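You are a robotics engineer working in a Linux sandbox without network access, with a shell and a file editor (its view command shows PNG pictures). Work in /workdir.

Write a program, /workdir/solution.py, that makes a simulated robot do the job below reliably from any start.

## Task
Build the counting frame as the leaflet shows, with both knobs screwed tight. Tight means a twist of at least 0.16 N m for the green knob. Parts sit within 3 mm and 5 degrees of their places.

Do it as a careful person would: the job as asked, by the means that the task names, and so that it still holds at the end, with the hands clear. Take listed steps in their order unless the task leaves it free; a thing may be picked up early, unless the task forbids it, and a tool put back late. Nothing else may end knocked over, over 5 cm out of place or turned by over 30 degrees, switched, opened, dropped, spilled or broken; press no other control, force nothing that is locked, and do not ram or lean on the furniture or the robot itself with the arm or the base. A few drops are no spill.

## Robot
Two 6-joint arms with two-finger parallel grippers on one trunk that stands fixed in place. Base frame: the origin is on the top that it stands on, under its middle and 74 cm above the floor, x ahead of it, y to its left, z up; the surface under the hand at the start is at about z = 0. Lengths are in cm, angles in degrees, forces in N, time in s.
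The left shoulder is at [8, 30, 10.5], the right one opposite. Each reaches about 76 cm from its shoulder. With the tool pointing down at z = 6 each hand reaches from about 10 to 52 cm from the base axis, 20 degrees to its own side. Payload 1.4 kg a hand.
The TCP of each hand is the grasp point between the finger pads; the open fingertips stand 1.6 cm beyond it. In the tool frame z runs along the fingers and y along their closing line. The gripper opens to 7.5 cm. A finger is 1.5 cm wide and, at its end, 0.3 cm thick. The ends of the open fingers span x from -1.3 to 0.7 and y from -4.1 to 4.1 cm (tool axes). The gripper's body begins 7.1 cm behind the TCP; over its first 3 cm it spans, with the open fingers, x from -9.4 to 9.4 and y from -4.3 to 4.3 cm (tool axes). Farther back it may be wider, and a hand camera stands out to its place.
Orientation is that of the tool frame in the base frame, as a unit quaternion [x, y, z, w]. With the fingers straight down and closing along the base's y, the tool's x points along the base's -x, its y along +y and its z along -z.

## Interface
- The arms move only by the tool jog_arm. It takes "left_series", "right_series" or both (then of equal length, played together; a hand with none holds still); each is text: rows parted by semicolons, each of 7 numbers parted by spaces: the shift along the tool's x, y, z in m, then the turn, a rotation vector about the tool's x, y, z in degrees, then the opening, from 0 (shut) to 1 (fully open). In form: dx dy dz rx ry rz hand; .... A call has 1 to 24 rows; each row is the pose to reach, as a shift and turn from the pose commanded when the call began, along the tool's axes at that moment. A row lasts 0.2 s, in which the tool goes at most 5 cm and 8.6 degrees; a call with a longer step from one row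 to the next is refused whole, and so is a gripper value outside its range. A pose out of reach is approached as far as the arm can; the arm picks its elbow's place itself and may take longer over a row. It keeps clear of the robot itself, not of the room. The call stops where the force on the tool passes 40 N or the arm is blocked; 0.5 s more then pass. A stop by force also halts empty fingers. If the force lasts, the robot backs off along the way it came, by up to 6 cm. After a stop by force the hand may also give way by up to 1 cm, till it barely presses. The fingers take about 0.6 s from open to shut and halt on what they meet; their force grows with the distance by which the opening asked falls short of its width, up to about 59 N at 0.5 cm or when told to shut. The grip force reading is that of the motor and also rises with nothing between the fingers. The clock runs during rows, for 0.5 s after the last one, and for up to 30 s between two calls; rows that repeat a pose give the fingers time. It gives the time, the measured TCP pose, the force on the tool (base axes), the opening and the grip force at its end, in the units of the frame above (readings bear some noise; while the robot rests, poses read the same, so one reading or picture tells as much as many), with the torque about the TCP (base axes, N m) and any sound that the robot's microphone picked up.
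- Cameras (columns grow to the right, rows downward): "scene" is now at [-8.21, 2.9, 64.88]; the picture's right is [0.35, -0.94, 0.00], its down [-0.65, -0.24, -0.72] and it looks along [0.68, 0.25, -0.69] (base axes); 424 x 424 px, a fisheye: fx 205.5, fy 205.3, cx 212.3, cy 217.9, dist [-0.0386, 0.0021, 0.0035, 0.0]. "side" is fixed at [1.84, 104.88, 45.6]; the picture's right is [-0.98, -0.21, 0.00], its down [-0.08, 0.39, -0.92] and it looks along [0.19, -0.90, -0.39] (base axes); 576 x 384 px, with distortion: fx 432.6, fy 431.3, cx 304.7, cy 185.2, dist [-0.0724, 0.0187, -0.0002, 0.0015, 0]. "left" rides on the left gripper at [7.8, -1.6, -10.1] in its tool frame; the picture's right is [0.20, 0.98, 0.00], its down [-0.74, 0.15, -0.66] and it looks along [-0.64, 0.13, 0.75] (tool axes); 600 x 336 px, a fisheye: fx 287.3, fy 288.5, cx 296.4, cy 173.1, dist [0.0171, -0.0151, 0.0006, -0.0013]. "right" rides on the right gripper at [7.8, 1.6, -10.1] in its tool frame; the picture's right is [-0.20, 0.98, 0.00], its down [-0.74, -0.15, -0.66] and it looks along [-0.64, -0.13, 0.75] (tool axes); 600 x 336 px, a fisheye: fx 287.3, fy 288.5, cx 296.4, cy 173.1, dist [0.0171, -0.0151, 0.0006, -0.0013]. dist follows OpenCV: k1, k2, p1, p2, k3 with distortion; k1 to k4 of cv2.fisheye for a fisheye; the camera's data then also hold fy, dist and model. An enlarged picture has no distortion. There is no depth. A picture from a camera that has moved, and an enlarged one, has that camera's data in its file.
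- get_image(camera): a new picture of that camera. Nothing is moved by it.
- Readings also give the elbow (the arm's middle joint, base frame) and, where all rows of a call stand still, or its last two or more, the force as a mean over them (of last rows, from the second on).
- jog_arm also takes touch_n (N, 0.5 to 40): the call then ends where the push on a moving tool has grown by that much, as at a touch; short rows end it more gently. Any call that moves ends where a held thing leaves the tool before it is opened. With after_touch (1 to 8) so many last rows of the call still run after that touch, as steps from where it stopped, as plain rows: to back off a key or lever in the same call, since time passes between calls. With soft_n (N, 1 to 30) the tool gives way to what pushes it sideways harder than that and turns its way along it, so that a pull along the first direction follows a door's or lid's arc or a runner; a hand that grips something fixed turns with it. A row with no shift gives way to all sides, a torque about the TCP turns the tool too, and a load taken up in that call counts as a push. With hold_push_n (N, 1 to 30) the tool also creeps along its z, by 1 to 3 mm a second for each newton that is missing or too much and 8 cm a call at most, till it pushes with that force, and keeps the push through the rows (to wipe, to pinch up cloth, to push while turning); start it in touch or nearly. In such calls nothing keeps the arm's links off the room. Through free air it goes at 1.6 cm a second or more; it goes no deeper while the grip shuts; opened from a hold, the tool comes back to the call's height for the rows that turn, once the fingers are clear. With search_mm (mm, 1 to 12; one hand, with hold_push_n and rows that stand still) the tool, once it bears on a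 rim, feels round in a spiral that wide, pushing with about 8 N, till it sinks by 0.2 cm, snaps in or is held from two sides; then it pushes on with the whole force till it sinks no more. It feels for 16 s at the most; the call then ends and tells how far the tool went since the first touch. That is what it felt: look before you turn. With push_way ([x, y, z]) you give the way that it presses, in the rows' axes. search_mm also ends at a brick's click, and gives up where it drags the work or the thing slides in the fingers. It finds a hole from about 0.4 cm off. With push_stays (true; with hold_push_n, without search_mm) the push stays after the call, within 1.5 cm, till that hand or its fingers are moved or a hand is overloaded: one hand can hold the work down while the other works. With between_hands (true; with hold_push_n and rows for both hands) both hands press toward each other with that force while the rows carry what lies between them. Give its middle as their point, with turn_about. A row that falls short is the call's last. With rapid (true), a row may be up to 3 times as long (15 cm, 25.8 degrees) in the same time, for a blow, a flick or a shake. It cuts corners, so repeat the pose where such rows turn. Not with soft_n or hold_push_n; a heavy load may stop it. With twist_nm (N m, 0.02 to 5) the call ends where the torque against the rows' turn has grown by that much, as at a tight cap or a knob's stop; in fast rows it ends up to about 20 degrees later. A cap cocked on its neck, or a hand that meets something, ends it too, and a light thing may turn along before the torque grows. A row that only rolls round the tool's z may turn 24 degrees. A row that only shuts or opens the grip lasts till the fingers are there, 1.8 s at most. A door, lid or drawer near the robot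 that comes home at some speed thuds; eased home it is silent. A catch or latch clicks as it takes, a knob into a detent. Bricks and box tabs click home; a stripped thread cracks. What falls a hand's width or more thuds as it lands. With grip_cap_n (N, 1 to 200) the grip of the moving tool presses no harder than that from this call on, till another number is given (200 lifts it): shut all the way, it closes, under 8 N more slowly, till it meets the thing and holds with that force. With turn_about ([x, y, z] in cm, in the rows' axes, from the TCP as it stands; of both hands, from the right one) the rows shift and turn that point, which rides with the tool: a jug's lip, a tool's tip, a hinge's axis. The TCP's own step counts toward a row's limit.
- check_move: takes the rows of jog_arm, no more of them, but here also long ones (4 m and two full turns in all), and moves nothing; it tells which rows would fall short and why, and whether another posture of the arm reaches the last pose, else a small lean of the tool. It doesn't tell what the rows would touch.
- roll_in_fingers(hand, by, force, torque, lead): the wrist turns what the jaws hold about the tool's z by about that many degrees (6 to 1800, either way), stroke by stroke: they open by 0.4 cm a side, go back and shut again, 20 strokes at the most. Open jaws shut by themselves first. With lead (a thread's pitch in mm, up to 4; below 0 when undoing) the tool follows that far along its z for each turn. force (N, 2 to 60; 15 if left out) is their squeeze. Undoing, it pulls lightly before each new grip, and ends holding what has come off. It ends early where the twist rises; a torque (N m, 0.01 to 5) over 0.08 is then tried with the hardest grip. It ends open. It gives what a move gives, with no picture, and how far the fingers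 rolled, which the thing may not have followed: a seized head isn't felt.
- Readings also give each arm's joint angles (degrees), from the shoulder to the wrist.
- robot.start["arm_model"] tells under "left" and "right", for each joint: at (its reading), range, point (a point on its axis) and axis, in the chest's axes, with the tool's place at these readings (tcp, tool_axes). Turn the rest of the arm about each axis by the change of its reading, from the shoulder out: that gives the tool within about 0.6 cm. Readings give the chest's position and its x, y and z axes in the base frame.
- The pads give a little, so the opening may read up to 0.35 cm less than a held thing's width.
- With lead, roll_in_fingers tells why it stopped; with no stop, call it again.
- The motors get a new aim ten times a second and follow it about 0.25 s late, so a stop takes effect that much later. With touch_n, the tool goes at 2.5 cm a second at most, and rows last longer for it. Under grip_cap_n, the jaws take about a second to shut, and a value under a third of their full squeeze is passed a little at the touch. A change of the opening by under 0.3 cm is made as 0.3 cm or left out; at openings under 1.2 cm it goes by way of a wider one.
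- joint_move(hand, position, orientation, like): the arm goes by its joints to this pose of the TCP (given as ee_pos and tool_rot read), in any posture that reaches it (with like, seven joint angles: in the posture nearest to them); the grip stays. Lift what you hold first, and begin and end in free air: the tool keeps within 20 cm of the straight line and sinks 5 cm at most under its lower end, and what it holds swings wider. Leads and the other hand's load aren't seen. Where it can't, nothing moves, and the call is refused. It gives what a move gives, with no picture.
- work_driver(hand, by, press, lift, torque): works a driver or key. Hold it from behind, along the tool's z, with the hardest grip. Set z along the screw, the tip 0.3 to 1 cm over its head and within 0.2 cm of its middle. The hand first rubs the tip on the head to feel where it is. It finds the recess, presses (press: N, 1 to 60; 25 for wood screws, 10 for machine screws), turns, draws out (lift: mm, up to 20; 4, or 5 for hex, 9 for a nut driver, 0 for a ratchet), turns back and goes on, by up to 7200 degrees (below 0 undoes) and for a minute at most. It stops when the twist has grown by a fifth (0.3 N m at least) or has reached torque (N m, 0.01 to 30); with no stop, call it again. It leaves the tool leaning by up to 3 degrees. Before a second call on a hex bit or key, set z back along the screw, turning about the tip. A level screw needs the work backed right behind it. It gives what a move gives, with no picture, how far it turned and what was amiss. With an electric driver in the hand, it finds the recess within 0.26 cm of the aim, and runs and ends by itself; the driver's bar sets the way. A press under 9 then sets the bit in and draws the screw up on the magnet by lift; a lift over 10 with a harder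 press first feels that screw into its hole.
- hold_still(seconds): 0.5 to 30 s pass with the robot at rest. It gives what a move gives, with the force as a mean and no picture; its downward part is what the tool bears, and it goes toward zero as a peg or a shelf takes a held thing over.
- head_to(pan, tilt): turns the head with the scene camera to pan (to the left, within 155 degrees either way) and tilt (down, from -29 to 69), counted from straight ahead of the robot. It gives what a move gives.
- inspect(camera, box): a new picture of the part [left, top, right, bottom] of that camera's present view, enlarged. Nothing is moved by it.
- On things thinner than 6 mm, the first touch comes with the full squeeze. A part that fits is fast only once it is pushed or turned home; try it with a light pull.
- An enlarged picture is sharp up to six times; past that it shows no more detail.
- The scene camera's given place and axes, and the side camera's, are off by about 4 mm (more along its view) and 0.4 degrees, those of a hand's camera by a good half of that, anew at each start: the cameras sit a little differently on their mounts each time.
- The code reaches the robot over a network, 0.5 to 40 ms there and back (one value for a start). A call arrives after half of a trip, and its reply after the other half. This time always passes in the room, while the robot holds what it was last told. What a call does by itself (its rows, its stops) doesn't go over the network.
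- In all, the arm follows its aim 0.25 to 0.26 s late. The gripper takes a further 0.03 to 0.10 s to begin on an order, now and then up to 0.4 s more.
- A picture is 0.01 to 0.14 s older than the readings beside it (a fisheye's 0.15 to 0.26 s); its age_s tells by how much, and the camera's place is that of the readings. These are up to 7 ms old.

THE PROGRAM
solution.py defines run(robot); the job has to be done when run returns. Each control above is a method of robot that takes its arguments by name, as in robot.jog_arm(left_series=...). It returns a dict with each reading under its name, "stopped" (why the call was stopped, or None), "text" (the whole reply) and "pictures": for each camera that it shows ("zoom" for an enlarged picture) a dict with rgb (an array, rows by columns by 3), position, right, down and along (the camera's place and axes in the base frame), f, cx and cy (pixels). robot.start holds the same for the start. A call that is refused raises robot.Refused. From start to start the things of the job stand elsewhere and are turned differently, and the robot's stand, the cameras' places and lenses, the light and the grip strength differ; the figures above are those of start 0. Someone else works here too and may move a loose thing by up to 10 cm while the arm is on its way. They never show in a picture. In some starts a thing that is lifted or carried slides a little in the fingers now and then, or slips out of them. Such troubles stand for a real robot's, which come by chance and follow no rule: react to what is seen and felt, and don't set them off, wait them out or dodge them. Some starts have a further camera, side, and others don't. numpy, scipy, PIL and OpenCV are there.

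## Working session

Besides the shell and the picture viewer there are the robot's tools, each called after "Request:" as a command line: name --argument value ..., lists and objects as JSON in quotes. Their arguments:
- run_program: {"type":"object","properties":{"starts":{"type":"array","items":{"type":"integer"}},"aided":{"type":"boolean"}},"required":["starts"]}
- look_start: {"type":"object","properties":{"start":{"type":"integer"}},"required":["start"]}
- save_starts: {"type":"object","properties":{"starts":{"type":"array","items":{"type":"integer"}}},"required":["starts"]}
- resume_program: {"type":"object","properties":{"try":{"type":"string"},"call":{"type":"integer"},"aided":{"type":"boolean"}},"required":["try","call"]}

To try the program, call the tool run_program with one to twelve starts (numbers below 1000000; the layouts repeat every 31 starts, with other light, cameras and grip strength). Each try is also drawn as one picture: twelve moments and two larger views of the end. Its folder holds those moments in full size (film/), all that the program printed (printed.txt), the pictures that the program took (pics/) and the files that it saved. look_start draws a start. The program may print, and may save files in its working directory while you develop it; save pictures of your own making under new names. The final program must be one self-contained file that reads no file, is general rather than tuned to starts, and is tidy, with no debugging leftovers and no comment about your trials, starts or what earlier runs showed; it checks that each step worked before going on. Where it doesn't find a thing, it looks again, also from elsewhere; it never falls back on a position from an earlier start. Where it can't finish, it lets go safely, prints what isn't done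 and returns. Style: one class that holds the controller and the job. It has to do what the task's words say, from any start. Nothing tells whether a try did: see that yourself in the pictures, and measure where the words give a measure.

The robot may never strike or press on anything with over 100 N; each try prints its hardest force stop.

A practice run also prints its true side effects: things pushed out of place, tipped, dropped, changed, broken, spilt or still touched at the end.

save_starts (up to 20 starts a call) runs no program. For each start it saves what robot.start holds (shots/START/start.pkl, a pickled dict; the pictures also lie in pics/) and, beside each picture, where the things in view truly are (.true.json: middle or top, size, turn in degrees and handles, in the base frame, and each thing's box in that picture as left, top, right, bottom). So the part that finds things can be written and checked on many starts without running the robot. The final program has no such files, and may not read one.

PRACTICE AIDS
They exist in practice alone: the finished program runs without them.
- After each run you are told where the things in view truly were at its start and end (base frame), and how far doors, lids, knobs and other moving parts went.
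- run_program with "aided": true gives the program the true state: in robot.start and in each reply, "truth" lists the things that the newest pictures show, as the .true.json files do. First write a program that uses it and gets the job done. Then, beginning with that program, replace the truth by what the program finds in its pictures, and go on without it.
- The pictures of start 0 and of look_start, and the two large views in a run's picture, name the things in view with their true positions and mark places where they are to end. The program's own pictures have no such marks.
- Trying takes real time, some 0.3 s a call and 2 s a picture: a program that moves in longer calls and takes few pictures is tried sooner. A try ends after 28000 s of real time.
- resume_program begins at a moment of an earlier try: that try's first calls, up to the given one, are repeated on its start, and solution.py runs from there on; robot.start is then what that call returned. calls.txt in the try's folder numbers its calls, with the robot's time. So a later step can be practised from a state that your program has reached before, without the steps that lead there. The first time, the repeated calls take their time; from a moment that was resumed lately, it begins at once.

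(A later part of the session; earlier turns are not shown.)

```bash
cd /workdir; grep -v "^==" runs/019_start0/printed.txt | cut -c1-200
```

```text
  [249] see scene f730 moved [-0.05 -0.11 -0.06] {'base': (0.76, 181), 'knob 1': (0.48, 12)}
off [0.06 0.19 0.13]
  [252] settle x1 0.16 -> 0.10 [ 0.22  0.89 -0.1   0.09  0.05  0.17]
0 shut knob [23.1, 8.6, 19.2] 99.0 base [20.5, -0.9] 75.0 tilt 0 est-true [-0.15 -0.3  -0.01] F [-0.2, 1.2, -0.2] M [0.29, 0.04, 0.06] w 2.67
    knob [23.1, 8.6, 19.2] 59.0 base [20.5, -0.9] 75.0 tilt 0 est-true [-0.13 -0.15 -0.01] F [0.2, -2.1, 8.5] M [-0.09, 0.22, 0.11] w 2.67
    knob [23.1, 8.6, 19.2] 23.0 base [20.5, -0.9] 75.0 tilt 0 est-true [-0.19 -0.15 -0.01] F [-3.4, 3.3, 1.2] M [-0.15, 0.19, 0.16] w 2.66
    knob [23.1, 8.6, 19.2] -12.0 base [20.5, -0.9] 75.0 tilt 0 est-true [ 0.04  0.18 -0.02] F [-3.4, 3.4, 2.1] M [0.14, 0.28, 0.12] w 2.65
off [-0.3  -0.14  0.1 ]
  [265] settle x1 0.34 -> 0.03 [ 0.02  0.5  -0.03  0.05  0.09 -0.23]
1 shut knob [23.1, 8.6, 19.2] -14.0 base [20.6, -0.9] 75.0 tilt 0 est-true [-0.11 -0.28 -0.03] F [-1.2, -0.9, -0.1] M [0.15, -0.05, 0.07] w 2.62
    knob [23.1, 8.6, 19.2] -54.0 base [20.6, -0.9] 75.0 tilt 0 est-true [-0.05 -0.18 -0.03] F [-1.2, -2.1, 7.2] M [-0.09, 0.06, 0.09] w 2.62
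    knob [23.1, 8.6, 19.2] -90.0 base [20.6, -0.9] 75.0 tilt 0 est-true [-0.13 -0.14 -0.04] F [-2.6, 3.3, -0.1] M [-0.06, 0.3, 0.12] w 2.61
    knob [23.0, 8.6, 19.2] -126.0 base [20.5, -0.9] 75.0 tilt 0 est-true [ 0.08  0.13 -0.05] F [-3.1, 2.2, 2.1] M [0.21, 0.27, 0.13] w 2.61
off [-0.23 -0.18  0.11]
  [278] settle x1 0.31 -> 0.01 [ 0.02  0.07  0.14 -0.16 -0.01 -0.14]
2 shut knob [23.1, 8.6, 19.1] -128.0 base [20.6, -0.9] 75.0 tilt 0 est-true [-0.12 -0.29  0.04] F [-0.2, -1.7, 0.0] M [0.01, 0.02, 0.0] w 2.63
    knob [23.1, 8.6, 19.1] -170.0 base [20.6, -0.9] 75.0 tilt 0 est-true [-0.04 -0.19  0.03] F [-0.5, -2.8, 6.8] M [-0.11, 0.08, 0.1] w 2.63
    knob [23.1, 8.6, 19.1] 154.0 base [20.6, -0.9] 75.0 tilt 0 est-true [-0.14 -0.18  0.03] F [-2.5, 3.7, 1.7] M [-0.14, 0.33, 0.1] w 2.63
    knob [23.0, 8.6, 19.1] 117.0 base [20.5, -0.8] 75.0 tilt 0 est-true [0.14 0.06 0.02] F [-3.2, 3.5, 1.2] M [0.18, 0.2, 0.14] w 2.63
off [-0.23 -0.06  0.05]
  [291] settle x1 0.24 -> 0.03 [-0.04  0.3  -0.09 -0.   -0.03 -0.26]
3 shut knob [22.9, 8.7, 19.1] 115.0 base [20.5, -0.8] 76.0 tilt 0 est-true [-0.08 -0.31  0.01] F [0.5, -1.2, 0.7] M [0.07, 0.03, 0.03] w 2.65
    knob [22.9, 8.7, 19.1] 73.0 base [20.5, -0.8] 76.0 tilt 0 est-true [-0.   -0.22  0.  ] F [-2.3, -1.5, 7.3] M [-0.06, 0.05, 0.11] w 2.65
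    knob [22.9, 8.7, 19.1] 36.0 base [20.5, -0.8] 76.0 tilt 0 est-true [-0.11 -0.19 -0.01] F [-3.7, 3.6, 1.9] M [-0.09, 0.32, 0.11] w 2.65
    knob [22.9, 8.7, 19.1] -1.0 base [20.5, -0.8] 76.0 tilt 0 est-true [ 0.03  0.02 -0.01] F [-3.9, 2.5, 1.0] M [0.2, 0.28, 0.1] w 2.65
off [-0.24 -0.11  0.04]
  [304] settle x1 0.27 -> 0.03 [ 0.12  0.17  0.1  -0.12  0.06 -0.24]
4 shut knob [23.0, 8.7, 19.1] -3.0 base [20.5, -0.8] 76.0 tilt 0 est-true [-0.13 -0.26 -0.02] F [-1.1, -1.9, -0.7] M [0.09, 0.0, 0.02] w 2.67
    knob [23.0, 8.7, 19.1] -45.0 base [20.5, -0.8] 76.0 tilt 0 est-true [-0.06 -0.18 -0.03] F [-1.9, -2.5, 7.5] M [0.07, 0.13, 0.12] w 2.67
    knob [22.9, 8.7, 19.1] -81.0 base [20.5, -0.8] 76.0 tilt 0 est-true [-0.11 -0.18 -0.04] F [-2.5, 3.3, 0.3] M [-0.02, 0.3, 0.16] w 2.67
    knob [22.9, 8.7, 19.1] -118.0 base [20.5, -0.8] 76.0 tilt 0 est-true [ 0.05  0.02 -0.04] F [-4.0, 2.0, 2.0] M [0.24, 0.21, 0.15] w 2.67
off [-0.26 -0.05  0.1 ]
  [317] settle x1 0.25 -> 0.04 [-0.07  0.34 -0.09  0.02 -0.01 -0.24]
5 shut knob [23.0, 8.7, 19.0] -120.0 base [20.5, -0.8] 76.0 tilt 0 est-true [-0.12 -0.29  0.04] F [-0.8, -0.5, 0.3] M [0.16, 0.01, 0.07] w 2.68
    knob [23.0, 8.7, 19.0] -161.0 base [20.5, -0.8] 75.0 tilt 0 est-true [-0.03 -0.18  0.04] F [-1.9, -1.9, 8.2] M [0.05, 0.11, 0.1] w 2.68
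    knob [22.9, 8.7, 19.0] 163.0 base [20.4, -0.8] 75.0 tilt 0 est-true [-0.01 -0.2   0.04] F [-3.6, 3.8, 0.8] M [-0.05, 0.34, 0.1] w 2.68
    knob [22.9, 8.7, 19.0] 126.0 base [20.4, -0.8] 75.0 tilt 0 est-true [0.07 0.05 0.03] F [-3.2, 1.5, 2.5] M [0.16, 0.26, 0.12] w 2.68
off [-0.26 -0.15  0.04]
  [330] settle x1 0.30 -> 0.06 [ 0.09  0.14 -0.15  0.15 -0.07 -0.01]
6 shut knob [22.9, 8.8, 19.0] 125.0 base [20.5, -0.7] 75.0 tilt 0 est-true [-0.03 -0.32  0.01] F [-0.2, 0.6, -1.0] M [0.19, -0.02, -0.02] w 2.69
    knob [22.9, 8.8, 19.0] 84.0 base [20.4, -0.7] 75.0 tilt 0 est-true [ 0.03 -0.24  0.01] F [-1.9, -2.0, 7.8] M [0.09, 0.05, 0.12] w 2.69
    knob [22.9, 8.8, 19.0] 48.0 base [20.4, -0.7] 75.0 tilt 0 est-true [-0.02 -0.23  0.01] F [-3.5, 3.7, -0.7] M [-0.17, 0.29, 0.13] w 2.68
    knob [22.8, 8.8, 19.0] 12.0 base [20.4, -0.7] 75.0 tilt 0 est-true [ 0.2   0.02 -0.  ] F [-2.4, 2.7, 3.1] M [0.2, 0.22, 0.12] w 2.68
off [-0.29 -0.04  0.1 ]
  [343] settle x1 0.29 -> 0.04 [ 0.06  0.47  0.12 -0.1  -0.05 -0.28]
7 shut knob [22.7, 8.8, 19.0] 10.0 base [20.3, -0.7] 76.0 tilt 0 est-true [-0.02 -0.31 -0.03] F [-1.0, -2.0, 0.7] M [0.15, -0.01, 0.05] w 2.65
    knob [22.7, 8.8, 19.0] -29.0 base [20.3, -0.7] 76.0 tilt 0 est-true [ 0.04 -0.25 -0.03] F [-2.2, -1.9, 8.5] M [-0.06, 0.09, 0.1] w 2.65
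    knob [22.7, 8.8, 19.0] -63.0 base [20.3, -0.7] 76.0 tilt 0 est-true [ 0.02 -0.21 -0.04] F [-4.1, 3.7, 1.9] M [-0.08, 0.21, 0.16] w 2.63
    knob [22.7, 8.8, 19.0] -98.0 base [20.3, -0.7] 76.0 tilt 0 est-true [ 0.09  0.02 -0.05] F [-3.1, 2.7, 1.5] M [0.12, 0.23, 0.16] w 2.62
off [-0.33 -0.12  0.06]
  [356] settle x1 0.35 -> 0.07 [ 0.03  0.23  0.1   0.02  0.   -0.32]
8 shut knob [22.7, 8.8, 19.0] -100.0 base [20.3, -0.7] 76.0 tilt 0 est-true [ 0.03 -0.3  -0.04] F [-1.1, 0.1, -0.2] M [0.01, -0.08, 0.03] w 2.62
    knob [22.7, 8.8, 18.9] -142.0 base [20.3, -0.7] 76.0 tilt 0 est-true [ 0.07 -0.2   0.04] F [-1.8, -1.3, 7.8] M [0.02, 0.16, 0.14] w 2.62
    knob [22.7, 8.8, 18.9] -178.0 base [20.3, -0.7] 76.0 tilt 0 est-true [-0.   -0.22  0.04] F [-2.9, 3.2, 0.7] M [-0.11, 0.32, 0.1] w 2.62
    knob [22.6, 8.8, 18.9] 145.0 base [20.2, -0.7] 76.0 tilt 0 est-true [0.21 0.05 0.03] F [-2.7, 2.3, 3.1] M [0.28, 0.26, 0.15] w 2.62
off [-0.3  -0.    0.02]
  [369] settle x1 0.29 -> 0.05 [ 0.07  0.33 -0.21  0.09 -0.02 -0.29]
9 shut knob [22.7, 8.8, 18.9] 144.0 base [20.3, -0.7] 76.0 tilt 0 est-true [ 0.01 -0.33  0.03] F [0.3, -1.1, -0.4] M [0.07, 0.02, 0.04] w 2.65
    knob [22.7, 8.8, 18.9] 102.0 base [20.3, -0.6] 75.0 tilt 0 est-true [ 0.08 -0.21  0.01] F [0.5, -1.0, 8.0] M [-0.1, 0.24, 0.11] w 2.65
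    knob [22.7, 8.8, 18.9] 64.0 base [20.3, -0.6] 75.0 tilt 0 est-true [ 0.01 -0.21  0.  ] F [-2.4, 2.9, 0.7] M [-0.04, 0.24, 0.09] w 2.64
    knob [22.7, 8.8, 18.9] 27.0 base [20.3, -0.6] 75.0 tilt 0 est-true [ 0.14  0.01 -0.  ] F [-4.5, 1.2, 1.7] M [0.27, 0.18, 0.13] w 2.64
off [-0.4  -0.07  0.12]
  [382] settle x1 0.40 -> 0.07 [ 0.11  0.22 -0.   -0.13 -0.05 -0.3 ]
10 shut knob [22.7, 8.9, 18.9] 26.0 base [20.3, -0.6] 76.0 tilt 0 est-true [ 0.06 -0.32 -0.01] F [-0.7, -1.6, 0.4] M [0.13, 0.0, 0.07] w 2.66
    knob [22.7, 8.9, 18.9] -16.0 base [20.3, -0.6] 75.0 tilt 0 est-true [ 0.12 -0.26 -0.02] F [-0.5, -2.4, 7.3] M [-0.09, 0.16, 0.13] w 2.66
    knob [22.7, 8.9, 18.9] -53.0 base [20.3, -0.6] 75.0 tilt 0 est-true [ 0.01 -0.24 -0.03] F [-3.7, 2.5, 0.1] M [-0.12, 0.29, 0.13] w 2.65
    knob [22.7, 8.9, 18.9] -90.0 base [20.2, -0.6] 75.0 tilt 0 est-true [ 0.19 -0.   -0.03] F [-3.1, 1.4, 2.2] M [0.22, 0.22, 0.17] w 2.66
off [-0.33  0.03  0.03]
  [395] settle x1 0.32 -> 0.03 [-0.01  0.62 -0.05  0.12 -0.01  0.06]
11 shut knob [22.7, 8.9, 18.9] -91.0 base [20.3, -0.6] 76.0 tilt 0 est-true [ 0.06 -0.29 -0.05] F [-0.9, -1.4, 0.1] M [0.18, -0.01, 0.04] w 2.67
    knob [22.7, 8.9, 18.8] -133.0 base [20.3, -0.6] 76.0 tilt 0 est-true [ 0.13 -0.22  0.05] F [-1.3, -1.0, 8.7] M [-0.14, 0.17, 0.09] w 2.67
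    knob [22.7, 8.9, 18.8] -169.0 base [20.3, -0.6] 76.0 tilt 0 est-true [ 0.01 -0.24  0.04] F [-2.4, 2.8, 1.5] M [-0.1, 0.32, 0.14] w 2.67
    knob [22.6, 8.9, 18.8] 154.0 base [20.3, -0.6] 76.0 tilt 0 est-true [0.22 0.04 0.03] F [-2.6, 2.4, 2.8] M [0.21, 0.25, 0.11] w 2.67
off [-0.26  0.    0.08]
  [408] settle x1 0.25 -> 0.03 [0.17 0.3  0.01 0.   0.18 0.1 ]
12 shut knob [22.7, 9.0, 18.8] 153.0 base [20.4, -0.6] 76.0 tilt 0 est-true [-0.01 -0.38  0.01] F [-0.6, -0.4, 0.0] M [0.18, -0.05, -0.02] w 2.69
    knob [22.7, 9.0, 18.8] 111.0 base [20.4, -0.5] 76.0 tilt 0 est-true [ 0.07 -0.29  0.01] F [-1.5, -2.1, 7.2] M [-0.04, 0.03, 0.1] w 2.69
    knob [22.6, 9.0, 18.8] 76.0 base [20.3, -0.5] 76.0 tilt 0 est-true [ 0.07 -0.25 -0.  ] F [-2.3, 2.9, 1.1] M [-0.08, 0.31, 0.12] w 2.69
    knob [22.6, 9.0, 18.8] 40.0 base [20.3, -0.5] 76.0 tilt 0 est-true [ 0.17 -0.03 -0.  ] F [-3.4, 2.4, 2.3] M [0.2, 0.23, 0.11] w 2.69
off [-0.2  -0.    0.12]
  [421] settle x1 0.19 -> 0.01 [-0.03  0.23  0.11 -0.19 -0.1  -0.36]
13 shut knob [22.5, 9.0, 18.8] 38.0 base [20.3, -0.5] 77.0 tilt 0 est-true [ 0.09 -0.29 -0.02] F [-0.3, -0.4, -0.4] M [0.28, 0.03, 0.1] w 2.67
    knob [22.6, 9.0, 18.8] -3.0 base [20.4, -0.5] 77.0 tilt 0 est-true [ 0.07 -0.23 -0.02] F [-1.2, -1.2, 7.1] M [-0.09, 0.11, 0.05] w 2.67
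    knob [22.6, 9.0, 18.8] -38.0 base [20.4, -0.5] 77.0 tilt 0 est-true [ 0.05 -0.26 -0.02] F [-3.0, 3.8, 1.8] M [-0.17, 0.29, 0.13] w 2.66
    knob [22.5, 9.0, 18.8] -74.0 base [20.3, -0.5] 77.0 tilt 0 est-true [ 0.15 -0.01 -0.03] F [-3.0, 1.6, 1.7] M [0.15, 0.26, 0.13] w 2.66
off [-0.22  0.03  0.07]
  [434] settle x1 0.21 -> 0.10 [ 0.26  0.53 -0.25  0.19  0.08 -0.13]
14 shut knob [22.6, 9.1, 18.8] -75.0 base [20.4, -0.5] 77.0 tilt 0 est-true [ 0.03 -0.37 -0.04] F [0.3, -0.7, -0.3] M [0.01, -0.01, 0.02] w 2.63
    knob [22.6, 9.1, 18.8] -116.0 base [20.4, -0.5] 77.0 tilt 0 est-true [ 0.01 -0.31 -0.05] F [0.0, -1.4, 8.0] M [-0.07, 0.06, 0.12] w 2.62
    knob [22.6, 9.1, 18.7] -151.0 base [20.4, -0.5] 77.0 tilt 0 est-true [ 0.01 -0.28  0.05] F [-2.6, 2.5, 1.3] M [-0.14, 0.31, 0.14] w 2.62
    knob [22.5, 9.1, 18.7] 173.0 base [20.4, -0.5] 77.0 tilt 0 est-true [ 0.23 -0.05  0.04] F [-2.6, 2.1, 1.4] M [0.22, 0.22, 0.15] w 2.62
off [-0.27  0.05  0.1 ]
  [447] settle x1 0.24 -> 0.02 [ 0.03  0.46 -0.01 -0.01  0.1   0.01]
15 shut knob [22.5, 9.1, 18.7] 171.0 base [20.4, -0.5] 78.0 tilt 0 est-true [ 0.07 -0.33 -0.01] F [-0.8, -0.6, 0.1] M [0.12, -0.11, 0.07] w 2.63
    knob [22.5, 9.1, 18.7] 129.0 base [20.4, -0.4] 77.0 tilt 0 est-true [ 0.12 -0.26 -0.01] F [-1.4, -0.7, 7.5] M [-0.05, 0.24, 0.1] w 2.63
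    knob [22.5, 9.1, 18.7] 92.0 base [20.3, -0.4] 77.0 tilt 0 est-true [ 0.04 -0.22 -0.02] F [-3.1, 3.6, 1.4] M [-0.06, 0.33, 0.1] w 2.62
    knob [22.5, 9.1, 18.7] 56.0 base [20.3, -0.4] 77.0 tilt 0 est-true [ 0.15 -0.03 -0.02] F [-3.6, 2.4, 1.7] M [0.06, 0.21, 0.24] w 2.62
off [-0.21  0.07  0.11]
  [460] settle x1 0.18 -> 0.05 [-0.1   0.64 -0.19  0.04 -0.12 -0.27]
16 shut knob [22.7, 9.1, 18.7] 55.0 base [20.4, -0.4] 77.0 tilt 0 est-true [-0.   -0.3  -0.04] F [-0.1, -1.7, -0.2] M [-0.1, 0.01, 0.07] w 2.65
    knob [23.2, 9.3, 18.7] 17.0 base [19.3, 0.3] 67.0 tilt 0 est-true [-0.44 -0.26 -0.04] F [-0.2, -1.5, 7.1] M [-0.1, 0.22, 0.54] w 2.66
time 338.396080493927
```

```bash
cd /workdir; ls; wc -l src/*.py harness.py; cat build.sh; cat src/a_head.py
```

```text
__pycache__
ana.py
build.sh
core.py
dev.py
harness.py
kin.py
mont.py
pics
runs
shots
solution.py
src
start0
t1.py
t10.py
t11.py
t12.py
t13.py
t14.py
t15.py
t16.py
t17.py
t18.py
t19.py
t2.py
t20.py
t21.py
t3.py
t4.py
t5.py
t6.py
t7.py
t8.py
t9.py
vis0.py
  167 src/a_head.py
  191 src/b_state.py
  127 src/c_motion.py
  261 src/d_vision.py
  141 src/e_plan.py
  151 src/f_handle.py
   30 src/g_job.py
   90 harness.py
 1158 total
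#!/bin/bash
cd /workdir; cat src/[a-y]_*.py > core.py; python3 -c "import core"
"""Builds the counting frame: three rods, nine beads, the top rail and two knobs.

One Kalman filter holds the poses of all parts together with the errors of the
arms and cameras. It is fed with the parts' outlines as the cameras see them,
and every grip and fit is steered by it.

Lengths are in cm, angles in degrees, and poses are 4 x 4 matrices.
"""
import cv2
import numpy as np
from scipy.sparse.csgraph import shortest_path
from scipy.spatial import ConvexHull
from scipy.spatial.transform import Rotation

HANDS = ('left', 'right')
JOINTS = [0, 1, 3, 4, 5, 6]             # the entries of a joint reading that move
UP = np.array([0.0, 0.0, 1.0])
FULL_OPENING = 7.5
SHOULDER = np.eye(6)[1]                 # the joint that lifts and lowers the whole arm
JOINT_MARGIN = np.array([4, 4, 4, 3.5, 8, 4])
SEAT = np.array([-0.25, 0.0, 0.9])      # where on the pads a part is held, in the tool's frame
PLAY = np.array([0.2, 0.15, 0.12, 0.15, 0.2, 0.25])     # by which a joint may differ from its reading from move to move
FREE = np.inf
MAST = np.array([(0, 0, 2, 5.5), (0, 0, 8, 4.5)] + [(-0.15 * z, 0, z, 3.0) for z in range(12, 50, 4)])    # as balls

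# The parts. The base's x runs from the "2" hole to the "4" hole, with the digits on its -y side.
PLATE_TOP = 2.8
HOLE_FLOOR = 0.7
POST_X = 9.8
POST_TOP = 15.8
STUD_TOP = 18.6
ROD_LENGTH = 16.0
HOLDER_PITCH = 4.5
HOLDER_FLOOR = 0.5
HOLDER_TOP = 2.5
TRAY_FLOOR = 0.5
BEAD_HEIGHT = 2.6
BEAD_RADIUS = 1.6
RAIL_HEIGHT = 1.7
KNOB_HEIGHT = 2.4
ROWS = (('red', 2, -5.0), ('yellow', 3, 0.0), ('blue', 4, 5.0))     # colour, beads, x of the hole
LACQUERS = ('red', 'yellow', 'blue', 'green')


def unit(v):
    v = np.asarray(v, float)
    return v / (np.linalg.norm(v, axis=-1, keepdims=True) + 1e-12)


def turn(vector):
    """The rotation matrix of a rotation vector."""
    return Rotation.from_rotvec(vector, degrees=True).as_matrix()


def turn_vector(matrix):
    return Rotation.from_matrix(matrix).as_rotvec(degrees=True)


def pose(position=(0, 0, 0), rotation=np.eye(3)):
    position, rotation = np.asarray(position, float), np.asarray(rotation, float)
    result = np.zeros(np.broadcast_shapes(position.shape[:-1], rotation.shape[:-2]) + (4, 4))
    result[..., :3, :3], result[..., :3, 3], result[..., 3, 3] = rotation, position, 1
    return result


def upright(position, yaw=0.0):
    return pose(position, turn(np.multiply.outer(yaw, UP)))


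def inverse(frame):
    return np.linalg.inv(frame)


def carry(frame, points):
    """Points of a frame (or of each of several frames), given in its parent's."""
    points = np.asarray(points, float)
    origin = frame[..., :3, 3] if points.ndim == 1 else frame[..., None, :3, 3]
    return points @ np.swapaxes(frame[..., :3, :3], -1, -2) + origin


def heading(vector):
    return np.degrees(np.arctan2(vector[..., 1], vector[..., 0]))


def lean(frame):
    """The angle between a frame's z and the vertical."""
    return np.degrees(np.arccos(np.clip(frame[2, 2], -1, 1)))


def twists(frame):
    """The twists, as columns, of unit shifts along and unit turns about a frame's axes."""
    axes = frame[:3, :3]
    rate = np.radians(axes)
    return np.block([[axes, np.cross(frame[:3, 3], rate.T).T], [np.zeros((3, 3)), rate]])


def tool_rotation(azimuth, tilt):
    """Fingers down, then tilted outward toward the azimuth; they close on a level line."""
    azimuth, tilt = np.broadcast_arrays(azimuth, tilt)
    angles = np.stack([azimuth, -tilt], -1)
    return Rotation.from_euler('ZY', angles, degrees=True).as_matrix() @ np.diag([-1.0, 1.0, -1.0])


def solid(points, paint=None):
    """A convex solid. One with a paint is tracked by its outline; the paint 'hole' marks a hole's mouth."""
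    points = np.array(points, float)
    planes = np.unique(ConvexHull(points).equations.round(4), axis=0)
    low, high = points.min(0), points.max(0)
    return dict(points=points, planes=planes, paint=paint, middle=(low + high) / 2, half=(high - low) / 2)


def block(half_x, half_y, foot, top, paint=None):
    return solid([(x, y, z) for x in (-half_x, half_x) for y in (-half_y, half_y) for z in (foot, top)], paint)


def lathe(profile, paint=None, x=0.0, sides=24):
    """A turned solid from its (radius, z) profile."""
    angles = np.linspace(0, 2 * np.pi, sides, endpoint=False)
    scale = 1 + (np.pi / sides) ** 2 / 3
    return solid([(x + scale * r * np.cos(a), scale * r * np.sin(a), z) for r, z in profile for a in angles], paint)


def finger(side):
    """A finger as two convex pieces, with its pad in the plane y = 0."""
    cuts = ((1.6, -0.65, 0.45, 0.0, 0.28), (-1.3, -2.9, 0.7, 0.04, 0.65),
            (-4.3, -5.2, 0.93, 0.1, 1.9), (-7.0, -7.3, 1.1, 0.15, 2.4))     # z, x range, y range
    rings = [[(x, side * y, z) for x in (x0, x1) for y in (y0, y1)] for z, x0, x1, y0, y1 in cuts]
    return [solid(rings[0] + rings[1], 'dark'), solid(rings[1] + rings[2] + rings[3])]


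def bead(paint):
    angles = np.linspace(-1, 1, 13) * np.arcsin(BEAD_HEIGHT / 2 / BEAD_RADIUS)
    return [lathe(BEAD_RADIUS * np.column_stack([np.cos(angles), np.sin(angles)]), paint)]


SHAPES = {
    'base': [block(11.8, 4.0, 0, PLATE_TOP, 'wood')]
    + [lathe([(0.9, PLATE_TOP), (0.9, POST_TOP - 0.12), (0.78, POST_TOP)], 'wood', x) for x in (-POST_X, POST_X)]
    + [lathe([(0.29, POST_TOP), (0.29, STUD_TOP - 0.08), (0.22, STUD_TOP)], 'steel', x) for x in (-POST_X, POST_X)]
    + [lathe([(0.55, PLATE_TOP - 0.12), (0.55, PLATE_TOP - 0.1)], 'hole', x) for _, _, x in ROWS],
    'rod': [lathe([(0.35, 0), (0.5, 0.15), (0.5, ROD_LENGTH - 0.15), (0.35, ROD_LENGTH)], 'wood')],
    'rail': [block(11.8, 1.6, 0, RAIL_HEIGHT, 'wood')],
    'knob': [lathe([(0.88, -1.2), (1.25, -0.72), (1.37, 0.2), (1.23, 0.78), (0.77, 1.16), (0.3, 1.22)], 'green')],
    'red': bead('red'), 'yellow': bead('yellow'), 'blue': bead('blue'),
    'holder': [block(7.0, 3.3, 0, HOLDER_TOP)],
    'tray': [block(11.25, 11.25, 0, TRAY_FLOOR)],
    'leaflet': [block(21, 1, 0, 31)],
    'finger+': finger(1), 'finger-': finger(-1),
    'palm': [solid([(x, y, z) for x in (-9, 0) for y in (-4.5, 4.5) for z in (-10, -6.9)])],
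    'mount': [],
}

# How each kind of part is handled: its width in the fingers, the opening to come with, how far it is
# lifted, and the grips to choose from, as (height on the part, tilt of the tool).
BALL_GRIPS = [(0, tilt) for tilt in (14, 20, 27, 35, 43)]
HANDLING = {
    'rod': dict(width=1.0, opening=3.0, lift=3.0, grips=[(14, 14), (12.5, 8), (12.5, 14), (12.5, 20), (11, 26), (14, 26)]),
    'rail': dict(width=3.2, opening=5.2, lift=3.0, grips=[(1.3, tilt) for tilt in (14, 20, 27, 35, 43, 50)]),
    'knob': dict(width=2.75, opening=4.6, lift=3.0, grips=BALL_GRIPS),
    **{colour: dict(width=3.1, opening=4.8, lift=3.5, grips=BALL_GRIPS) for colour, _, _ in ROWS},
}


class Trouble(Exception):
    """A step did not work."""
```

```bash
cd /workdir; cat src/b_state.py src/c_motion.py
```

```text
class FrameBuilder:
    """The controller and the job."""

    def __init__(self, robot):
        self.robot = robot
        self.random = np.random.default_rng(0)
        self.cov = np.zeros((0, 0))     # of all errors that the filter estimates
        self.slots = {}                 # where a thing's errors are in cov
        self.things = {}                # name: kind, parent, pose in the parent's frame
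        self.arms = {}
        self.lenses = {}
        self.head = np.eye(4)           # the scene camera's pose as the robot gives it
        self.reading = robot.start
        self.put('trunk', 'mount', np.eye(4), [0, 0, 0, 1.2, 1.5, 0])
        for hand in HANDS:
            self.add_arm(hand)
        self.take_reading(robot.start)
        for eye in ('scene',) + HANDS:
            self.add_camera(eye)

    # ---- The estimated state -------------------------------------------------------------

    def reserve(self, name, spread):
        if name not in self.slots:
            self.slots[name] = len(self.cov) + np.arange(6)
            self.cov = np.pad(self.cov, (0, 6))
        slot = self.slots[name]
        self.cov[slot, :] = self.cov[:, slot] = 0
        self.cov[slot, slot] = np.square(spread)

    def add_arm(self, hand):
        model = self.reading['arm_model'][hand]
        chest = np.array(self.reading['chest position'])
        axes, points = unit(np.array(model['axis'])[JOINTS]), np.array(model['point'])[JOINTS] + chest
        screws = np.zeros((6, 4, 4))
        screws[:, :3, :3] = np.cross(np.eye(3)[None], axes[:, None])
        screws[:, :3, 3] = np.cross(points, axes)
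        tool = pose(np.array(model['tcp']) + chest, turn(turn_vector(np.array(model['tool_axes']).T)))
        limits = np.array(model['range'])[JOINTS]
        self.arms[hand] = dict(
            axes=axes, points=points, screws=screws, tool=tool, at=np.array(model['at'])[JOINTS],
            low=limits[:, 0] + JOINT_MARGIN, high=limits[:, 1] - JOINT_MARGIN,
            bias=np.zeros(6), play=np.zeros(6), angles=np.array(model['at'])[JOINTS],
            command=self.read_pose(hand), way=np.zeros(6), trim=np.zeros(6), opening=FULL_OPENING, held=None)
        self.put(hand + ' mount', 'mount', np.eye(4), [2, 2, 2, 0.3, 0.3, 0.2], 'trunk')
        self.reserve((hand, 'bias'), [0.8, 1.0, 1.0, 2.5, 2.0, 2.0])
        self.reserve((hand, 'play'), PLAY)
        self.pin(hand, [0, 0, 0], None, tool[:3, 3], [0.25] * 3)        # the readings are zeroed at the home pose
        for kind in ('finger+', 'finger-', 'palm'):
            self.things[f'{hand} {kind}'] = dict(kind=kind, parent=hand, pose=np.eye(4))

    def add_camera(self, eye):
        view = self.make_view(eye, self.robot.start['pictures'][eye])
        self.lenses[eye] = {key: view[key] for key in ('focal', 'centre', 'fisheye', 'size', 'tint')}
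        if eye == 'scene':
            self.head = view['given']
            self.put(eye + ' eye', 'mount', np.eye(4), [0.3, 0.3, 0.5, 0.35, 0.35, 0.35], 'head')
        else:
            mount = self.arms[eye]['mount'] = inverse(self.motor_pose(eye, self.arms[eye]['angles'])) @ view['given']
            self.put(eye + ' eye', 'mount', mount, [0.17, 0.17, 0.25, 0.2, 0.2, 0.2], eye)

    def put(self, name, kind, local, spread, parent=None):
        """Enters a thing anew, with the spread of its shift and turn in its own axes."""
        self.things[name] = dict(kind=kind, parent=parent, pose=local)
        self.reserve(name, spread)

    def loosen(self, name, spread, frame=None):
        """Lets a thing have shifted and turned by about so much, in its own or another frame."""
        own = self.where(name)
        link = np.linalg.solve(twists(own), twists(own if frame is None else frame)) * spread
        self.cov[np.ix_(self.slots[name], self.slots[name])] += link @ link.T

    def where(self, name):
        """The estimated true pose of a thing or of a hand's TCP."""
        if name is None:
            return np.eye(4)
        if name == 'head':
            return self.head
        if name in HANDS:
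            return self.tool_pose(name, self.true_angles(name))
        thing = self.things[name]
        return self.where(thing['parent']) @ thing['pose']

    def true_angles(self, hand):
        arm = self.arms[hand]
        return arm['angles'] + arm['bias'] + arm['play']

    def sway(self, name):
        """The twist that each of the filter's errors gives to a thing."""
        result = np.zeros((6, len(self.cov)))
        if name in HANDS:
            result = self.sway(name + ' mount')
            axes, points = self.joint_axes(name, self.chain(name, self.true_angles(name)))
            for part in ('bias', 'play'):
                result[:, self.slots[name, part]] = np.radians(np.hstack([np.cross(points, axes), axes]).T)
        elif name in self.things:
            result = self.sway(self.things[name]['parent'])
            if name in self.slots:
                result[:, self.slots[name]] = twists(self.where(name))
        return result

    def correct(self, errors):
        for name, slot in self.slots.items():
            step = errors[slot]
            if name in self.things:
                self.things[name]['pose'] = self.things[name]['pose'] @ pose(step[:3], turn(step[3:]))
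            elif name[0] in HANDS:
                self.arms[name[0]][name[1]] = self.arms[name[0]][name[1]] + step

    def attach(self, name, parent):
        """From now on a thing moves with another."""
        own = self.where(name)
        link = np.eye(len(self.cov))
        link[self.slots[name]] = np.linalg.solve(twists(own), self.sway(name) - self.sway(parent))
        self.cov = link @ self.cov @ link.T
        self.things[name].update(parent=parent, pose=inverse(self.where(parent)) @ own)

    def pin(self, name, point, other, place, spread):
        """Tells the filter that a point of a thing lies at a place of another, along the axes given a spread."""
        frame, point = self.where(other), carry(self.where(name), point)
        known = np.isfinite(spread)
        sway = self.sway(name) - self.sway(other)
        rates = (frame[:3, :3].T @ (sway[:3] + np.cross(sway[3:].T, point).T))[known]
        gain = self.cov @ rates.T @ np.linalg.inv(rates @ self.cov @ rates.T + np.diag(np.square(spread)[known]))
        self.correct(gain @ (place - carry(inverse(frame), point))[known])
        self.cov -= gain @ rates @ self.cov

    def doubt(self, name, other, point):
        """The spread, along x, y and z, of one thing's place against another's at a point."""
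        sway = self.sway(name) - self.sway(other)
        shift = sway[:3] + np.cross(sway[3:].T, point).T
        return np.sqrt(np.abs(np.diag(shift @ self.cov @ shift.T)))

    def named(self, *kinds):
        return [name for name, thing in self.things.items() if thing['kind'] in kinds]

    # ---- Kinematics ----------------------------------------------------------------------

    def chain(self, hand, angles):
        """How each link has moved from its pose in the arm's model."""
        arm = self.arms[hand]
        change = np.radians(angles - arm['at'])[..., None, None]
        links = np.eye(4) + np.sin(change) * arm['screws'] + (1 - np.cos(change)) * (arm['screws'] @ arm['screws'])
        links[..., 0, :, :] = self.where(hand + ' mount') @ links[..., 0, :, :]
        for i in range(1, 6):
            links[..., i, :, :] = links[..., i - 1, :, :] @ links[..., i, :, :]
        return links

    def joint_axes(self, hand, links):
        arm = self.arms[hand]
        rotations = links[..., :3, :3]
        return ((rotations @ arm['axes'][..., None])[..., 0],
                (rotations @ arm['points'][..., None])[..., 0] + links[..., :3, 3])

    def tool_pose(self, hand, angles):
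        return self.chain(hand, angles)[..., 5, :, :] @ self.arms[hand]['tool']

    def motor_pose(self, hand, angles):
        """The tool pose that the robot reads, or is to be given, for its motors' angles."""
        return inverse(self.where(hand + ' mount')) @ self.tool_pose(hand, angles)

    def motor_angles(self, hand, reading, seed):
        return self.solve(hand, self.where(hand + ' mount') @ reading, seed)[0][0]

    def solve(self, hand, poses, seed=None):
        """Joint angles for tool poses, and their distance from the joints' limits (below 0: out of reach)."""
        arm = self.arms[hand]
        poses = np.reshape(poses, (-1, 4, 4))
        if seed is None:
            bearing = heading(poses[:, :3, 3] - arm['points'][0])
            roll = (heading(poses[:, :3, 1]) - 90 - bearing + 180) % 360 - 180
            seed = np.tile([0.0, 10, 90, 60, 90, 0], (len(poses), 1))
            seed[:, 0], seed[:, 5] = bearing * arm['axes'][0, 2], roll * arm['axes'][5, 2]
        angles = np.array(np.broadcast_to(seed, (len(poses), 6)), float)
        weights = np.array([1, 1, 1, 20, 20, 20.0])
        for _ in range(30):
            links = self.chain(hand, angles)
            now = links[:, 5] @ arm['tool']
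            axes, points = self.joint_axes(hand, links)
            error = weights * np.hstack([poses[:, :3, 3] - now[:, :3, 3], np.radians(
                turn_vector(poses[:, :3, :3] @ now[:, :3, :3].transpose(0, 2, 1)))])
            if np.abs(error).max() < 1e-3:
                break
            rates = weights * np.concatenate([np.cross(axes, now[:, None, :3, 3] - points), axes], 2)
            step = np.degrees(np.linalg.solve(rates @ rates.transpose(0, 2, 1) + 0.5 * np.eye(6),
                                              rates @ error[..., None])[..., 0])
            angles += step * np.minimum(1, 25 / (np.abs(step).max(1, keepdims=True) + 1e-9))
        motors = angles - arm['bias']
        margin = np.minimum(motors - arm['low'], arm['high'] - motors).min(1)
        return angles, np.where(np.abs(error).max(1) < 0.02, margin, -99.0)

    # ---- Motion --------------------------------------------------------------------------

    def read_pose(self, hand):
        return pose(self.reading[hand + '_ee_pos'], Rotation.from_quat(self.reading[hand + '_tool_rot']).as_matrix())

    def width(self, hand):
        return self.reading[hand + '_gripper_width']

    def take_reading(self, reply, moved=None):
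        self.reading = reply
        for hand, arm in self.arms.items():
            # The TCP is read more finely than the joints, so it sets their last digit.
            coarse = np.array(reply[hand + '_joint angles'])[JOINTS]
            position = reply[hand + '_ee_pos']
            angles = self.motor_angles(hand, pose(position, self.motor_pose(hand, coarse)[:3, :3]), coarse)
            if hand == moved:
                # A joint that has moved has taken up its play anew.
                kept = 0.94 * np.exp(-np.abs(angles - arm['angles']) / 8)
                slot = self.slots[hand, 'play']
                self.cov[slot, :] *= kept[:, None]
                self.cov[:, slot] *= kept
                self.cov[slot, slot] += PLAY ** 2 * (1 - kept ** 2)
                arm['play'] = arm['play'] * kept
            arm['angles'] = angles
            for kind, side in (('finger+', 0.5), ('finger-', -0.5)):
                self.things[f'{hand} {kind}']['pose'] = pose([0, side * self.width(hand), 0])

    def send(self, hand, commands, rest=1, **options):
        """Plays commanded tool poses as rows. Returns False if the robot cut the move short."""
        arm = self.arms[hand]
        poses = []
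        for goal in commands:
            last = poses[-1] if poses else arm['command']
            step = inverse(last) @ goal
            shift, vector = step[:3, 3], turn_vector(step[:3, :3])
            count = int(max(np.linalg.norm(shift) / 4.8, np.linalg.norm(vector) / 8.3)) + 1
            poses += [last @ pose(shift * i / count, turn(vector * i / count)) for i in range(1, count + 1)]
        poses += [poses[-1]] * rest
        while poses:
            steps = inverse(arm['command']) @ np.array(poses[:24])
            vectors = turn_vector(steps[:, :3, :3])
            count = int(np.argmax(np.append(np.linalg.norm(vectors, axis=1) > 150, True)))
            rows = np.column_stack([steps[:, :3, 3] / 100, vectors, np.full(len(steps), arm['opening'] / FULL_OPENING)])
            text = '; '.join(' '.join(f'{value:.6f}' for value in row) for row in rows[:count])
            reply = self.robot.jog_arm(**{hand + '_series': text}, **options)
            self.take_reading(reply, hand)
            if reply['stopped'] or 'out of reach' in reply['text']:
                arm['command'], arm['way'] = self.read_pose(hand), np.zeros(6)
                return False
            arm['command'], poses = poses[count - 1], poses[count:]
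        return True

    def friction(self, hand, angles):
        """By how much each joint trails its command, and how far it sags under it."""
        axes, points = self.joint_axes(hand, self.chain(hand, angles))
        reach = ((points[2] + points[3]) / 2 - points[1]) @ np.cross(axes[1], UP)
        return (np.array([0.41, 0.43 + 0.042 * abs(reach), 0.94, 0.93, 0.82, 0.76]),
                np.array([0, -0.01 * reach, -0.2, 0, -0.05, 0]) + self.arms[hand]['trim'])

    def follow(self, hand, path, rest=1, **options):
        """Moves through true joint angles; each command leads its joint by the friction's lag."""
        arm = self.arms[hand]
        mark, commands = arm['angles'].copy(), []
        for angles in np.reshape(path, (-1, 6)) - arm['bias'] - arm['play']:
            moved = np.abs(angles - mark) > 0.15
            arm['way'], mark = np.where(moved, np.sign(angles - mark), arm['way']), np.where(moved, angles, mark)
            lag, sag = self.friction(hand, angles)
            commands.append(angles + sag + arm['way'] * lag)
        return self.send(hand, self.motor_pose(hand, np.array(commands)), rest, **options)

    def levers(self, hand, point):
        """How far a point that the hand carries goes for a degree of each joint."""
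        axes, points = self.joint_axes(hand, self.chain(hand, self.true_angles(hand)))
        return np.radians(np.cross(axes, point - points))

    def astray(self, hand, posture, points):
        """How far carried points are off the arc on which the shoulder takes them to a posture."""
        error = (posture - self.true_angles(hand)) * (1 - SHOULDER)
        return max(np.linalg.norm(np.cross(error @ levers, unit(levers[1])))
                   for levers in (self.levers(hand, point) for point in points))

    def settle(self, hand, posture, points, within):
        """Rocks all joints but the shoulder into a posture with a dying swing, which friction cannot hold up."""
        arm = self.arms[hand]
        levers = self.levers(hand, np.mean(points, axis=0))
        signs = np.array([1, 0, 1, -1, -np.sign(levers[0] @ levers[4]), 1])
        swing = np.append(np.linspace(3.2, 0.9, 12) * (-1.0) ** np.arange(12), 0)
        for _ in range(4):
            if self.astray(hand, posture, points) < within and not arm['way'].any():
                break
            wanted = np.where(SHOULDER, arm['angles'], posture - arm['bias'] - arm['play'])
            lag, sag = self.friction(hand, wanted)
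            arm['way'] = np.zeros(6)
            self.send(hand, self.motor_pose(hand, wanted + sag + np.outer(swing, signs * lag)), 0)
            arm['trim'] = np.clip(arm['trim'] + 0.6 * (wanted - arm['angles']) * (1 - SHOULDER), -0.5, 0.5)

    def nod(self, hand, angle):
        """Turns the shoulder alone to a true angle. Returns how far short of it the TCP has stopped, downward."""
        arm = self.arms[hand]
        command = self.motor_angles(hand, arm['command'], arm['angles'])
        change = angle - self.true_angles(hand)[1]
        lag, sag = self.friction(hand, arm['angles'])
        lever = np.linalg.norm(self.levers(hand, self.where(hand)[:3, 3])[1])
        commands = np.tile(command, (int(abs(change) * lever / 0.4) + 1, 1))
        commands[:, 1] = arm['angles'][1] + sag[1] + np.sign(change) * lag[1] + np.linspace(0, change, len(commands) + 1)[1:]
        self.send(hand, self.motor_pose(hand, commands))
        return (angle - self.true_angles(hand)[1]) * lever

    def line(self, hand, goal, step):
        """True joint angles along the straight way from here to a tool pose."""
        start = self.where(hand)
        shift, vector = goal[:3, 3] - start[:3, 3], turn_vector(goal[:3, :3] @ start[:3, :3].T)
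        count = int(max(np.linalg.norm(shift) / step, np.linalg.norm(vector) / (3 * step))) + 1
        part = np.arange(1, count + 1)[:, None] / count
        poses = pose(start[:3, 3] + part * shift, turn(part * vector) @ start[:3, :3])
        path, margins = self.solve(hand, poses, self.true_angles(hand))
        if margins.min() < -2.5:
            raise Trouble(f'the {hand} hand cannot reach {goal[:3, 3].round(1)}')
        return path

    def glide(self, hand, goal, step=0.8, rest=1, **options):
        return self.follow(hand, self.line(hand, goal, step), rest, **options)

    def set_opening(self, hand, opening, **options):
        self.arms[hand]['opening'] = opening
        self.send(hand, [self.arms[hand]['command']], 0, **options)
```

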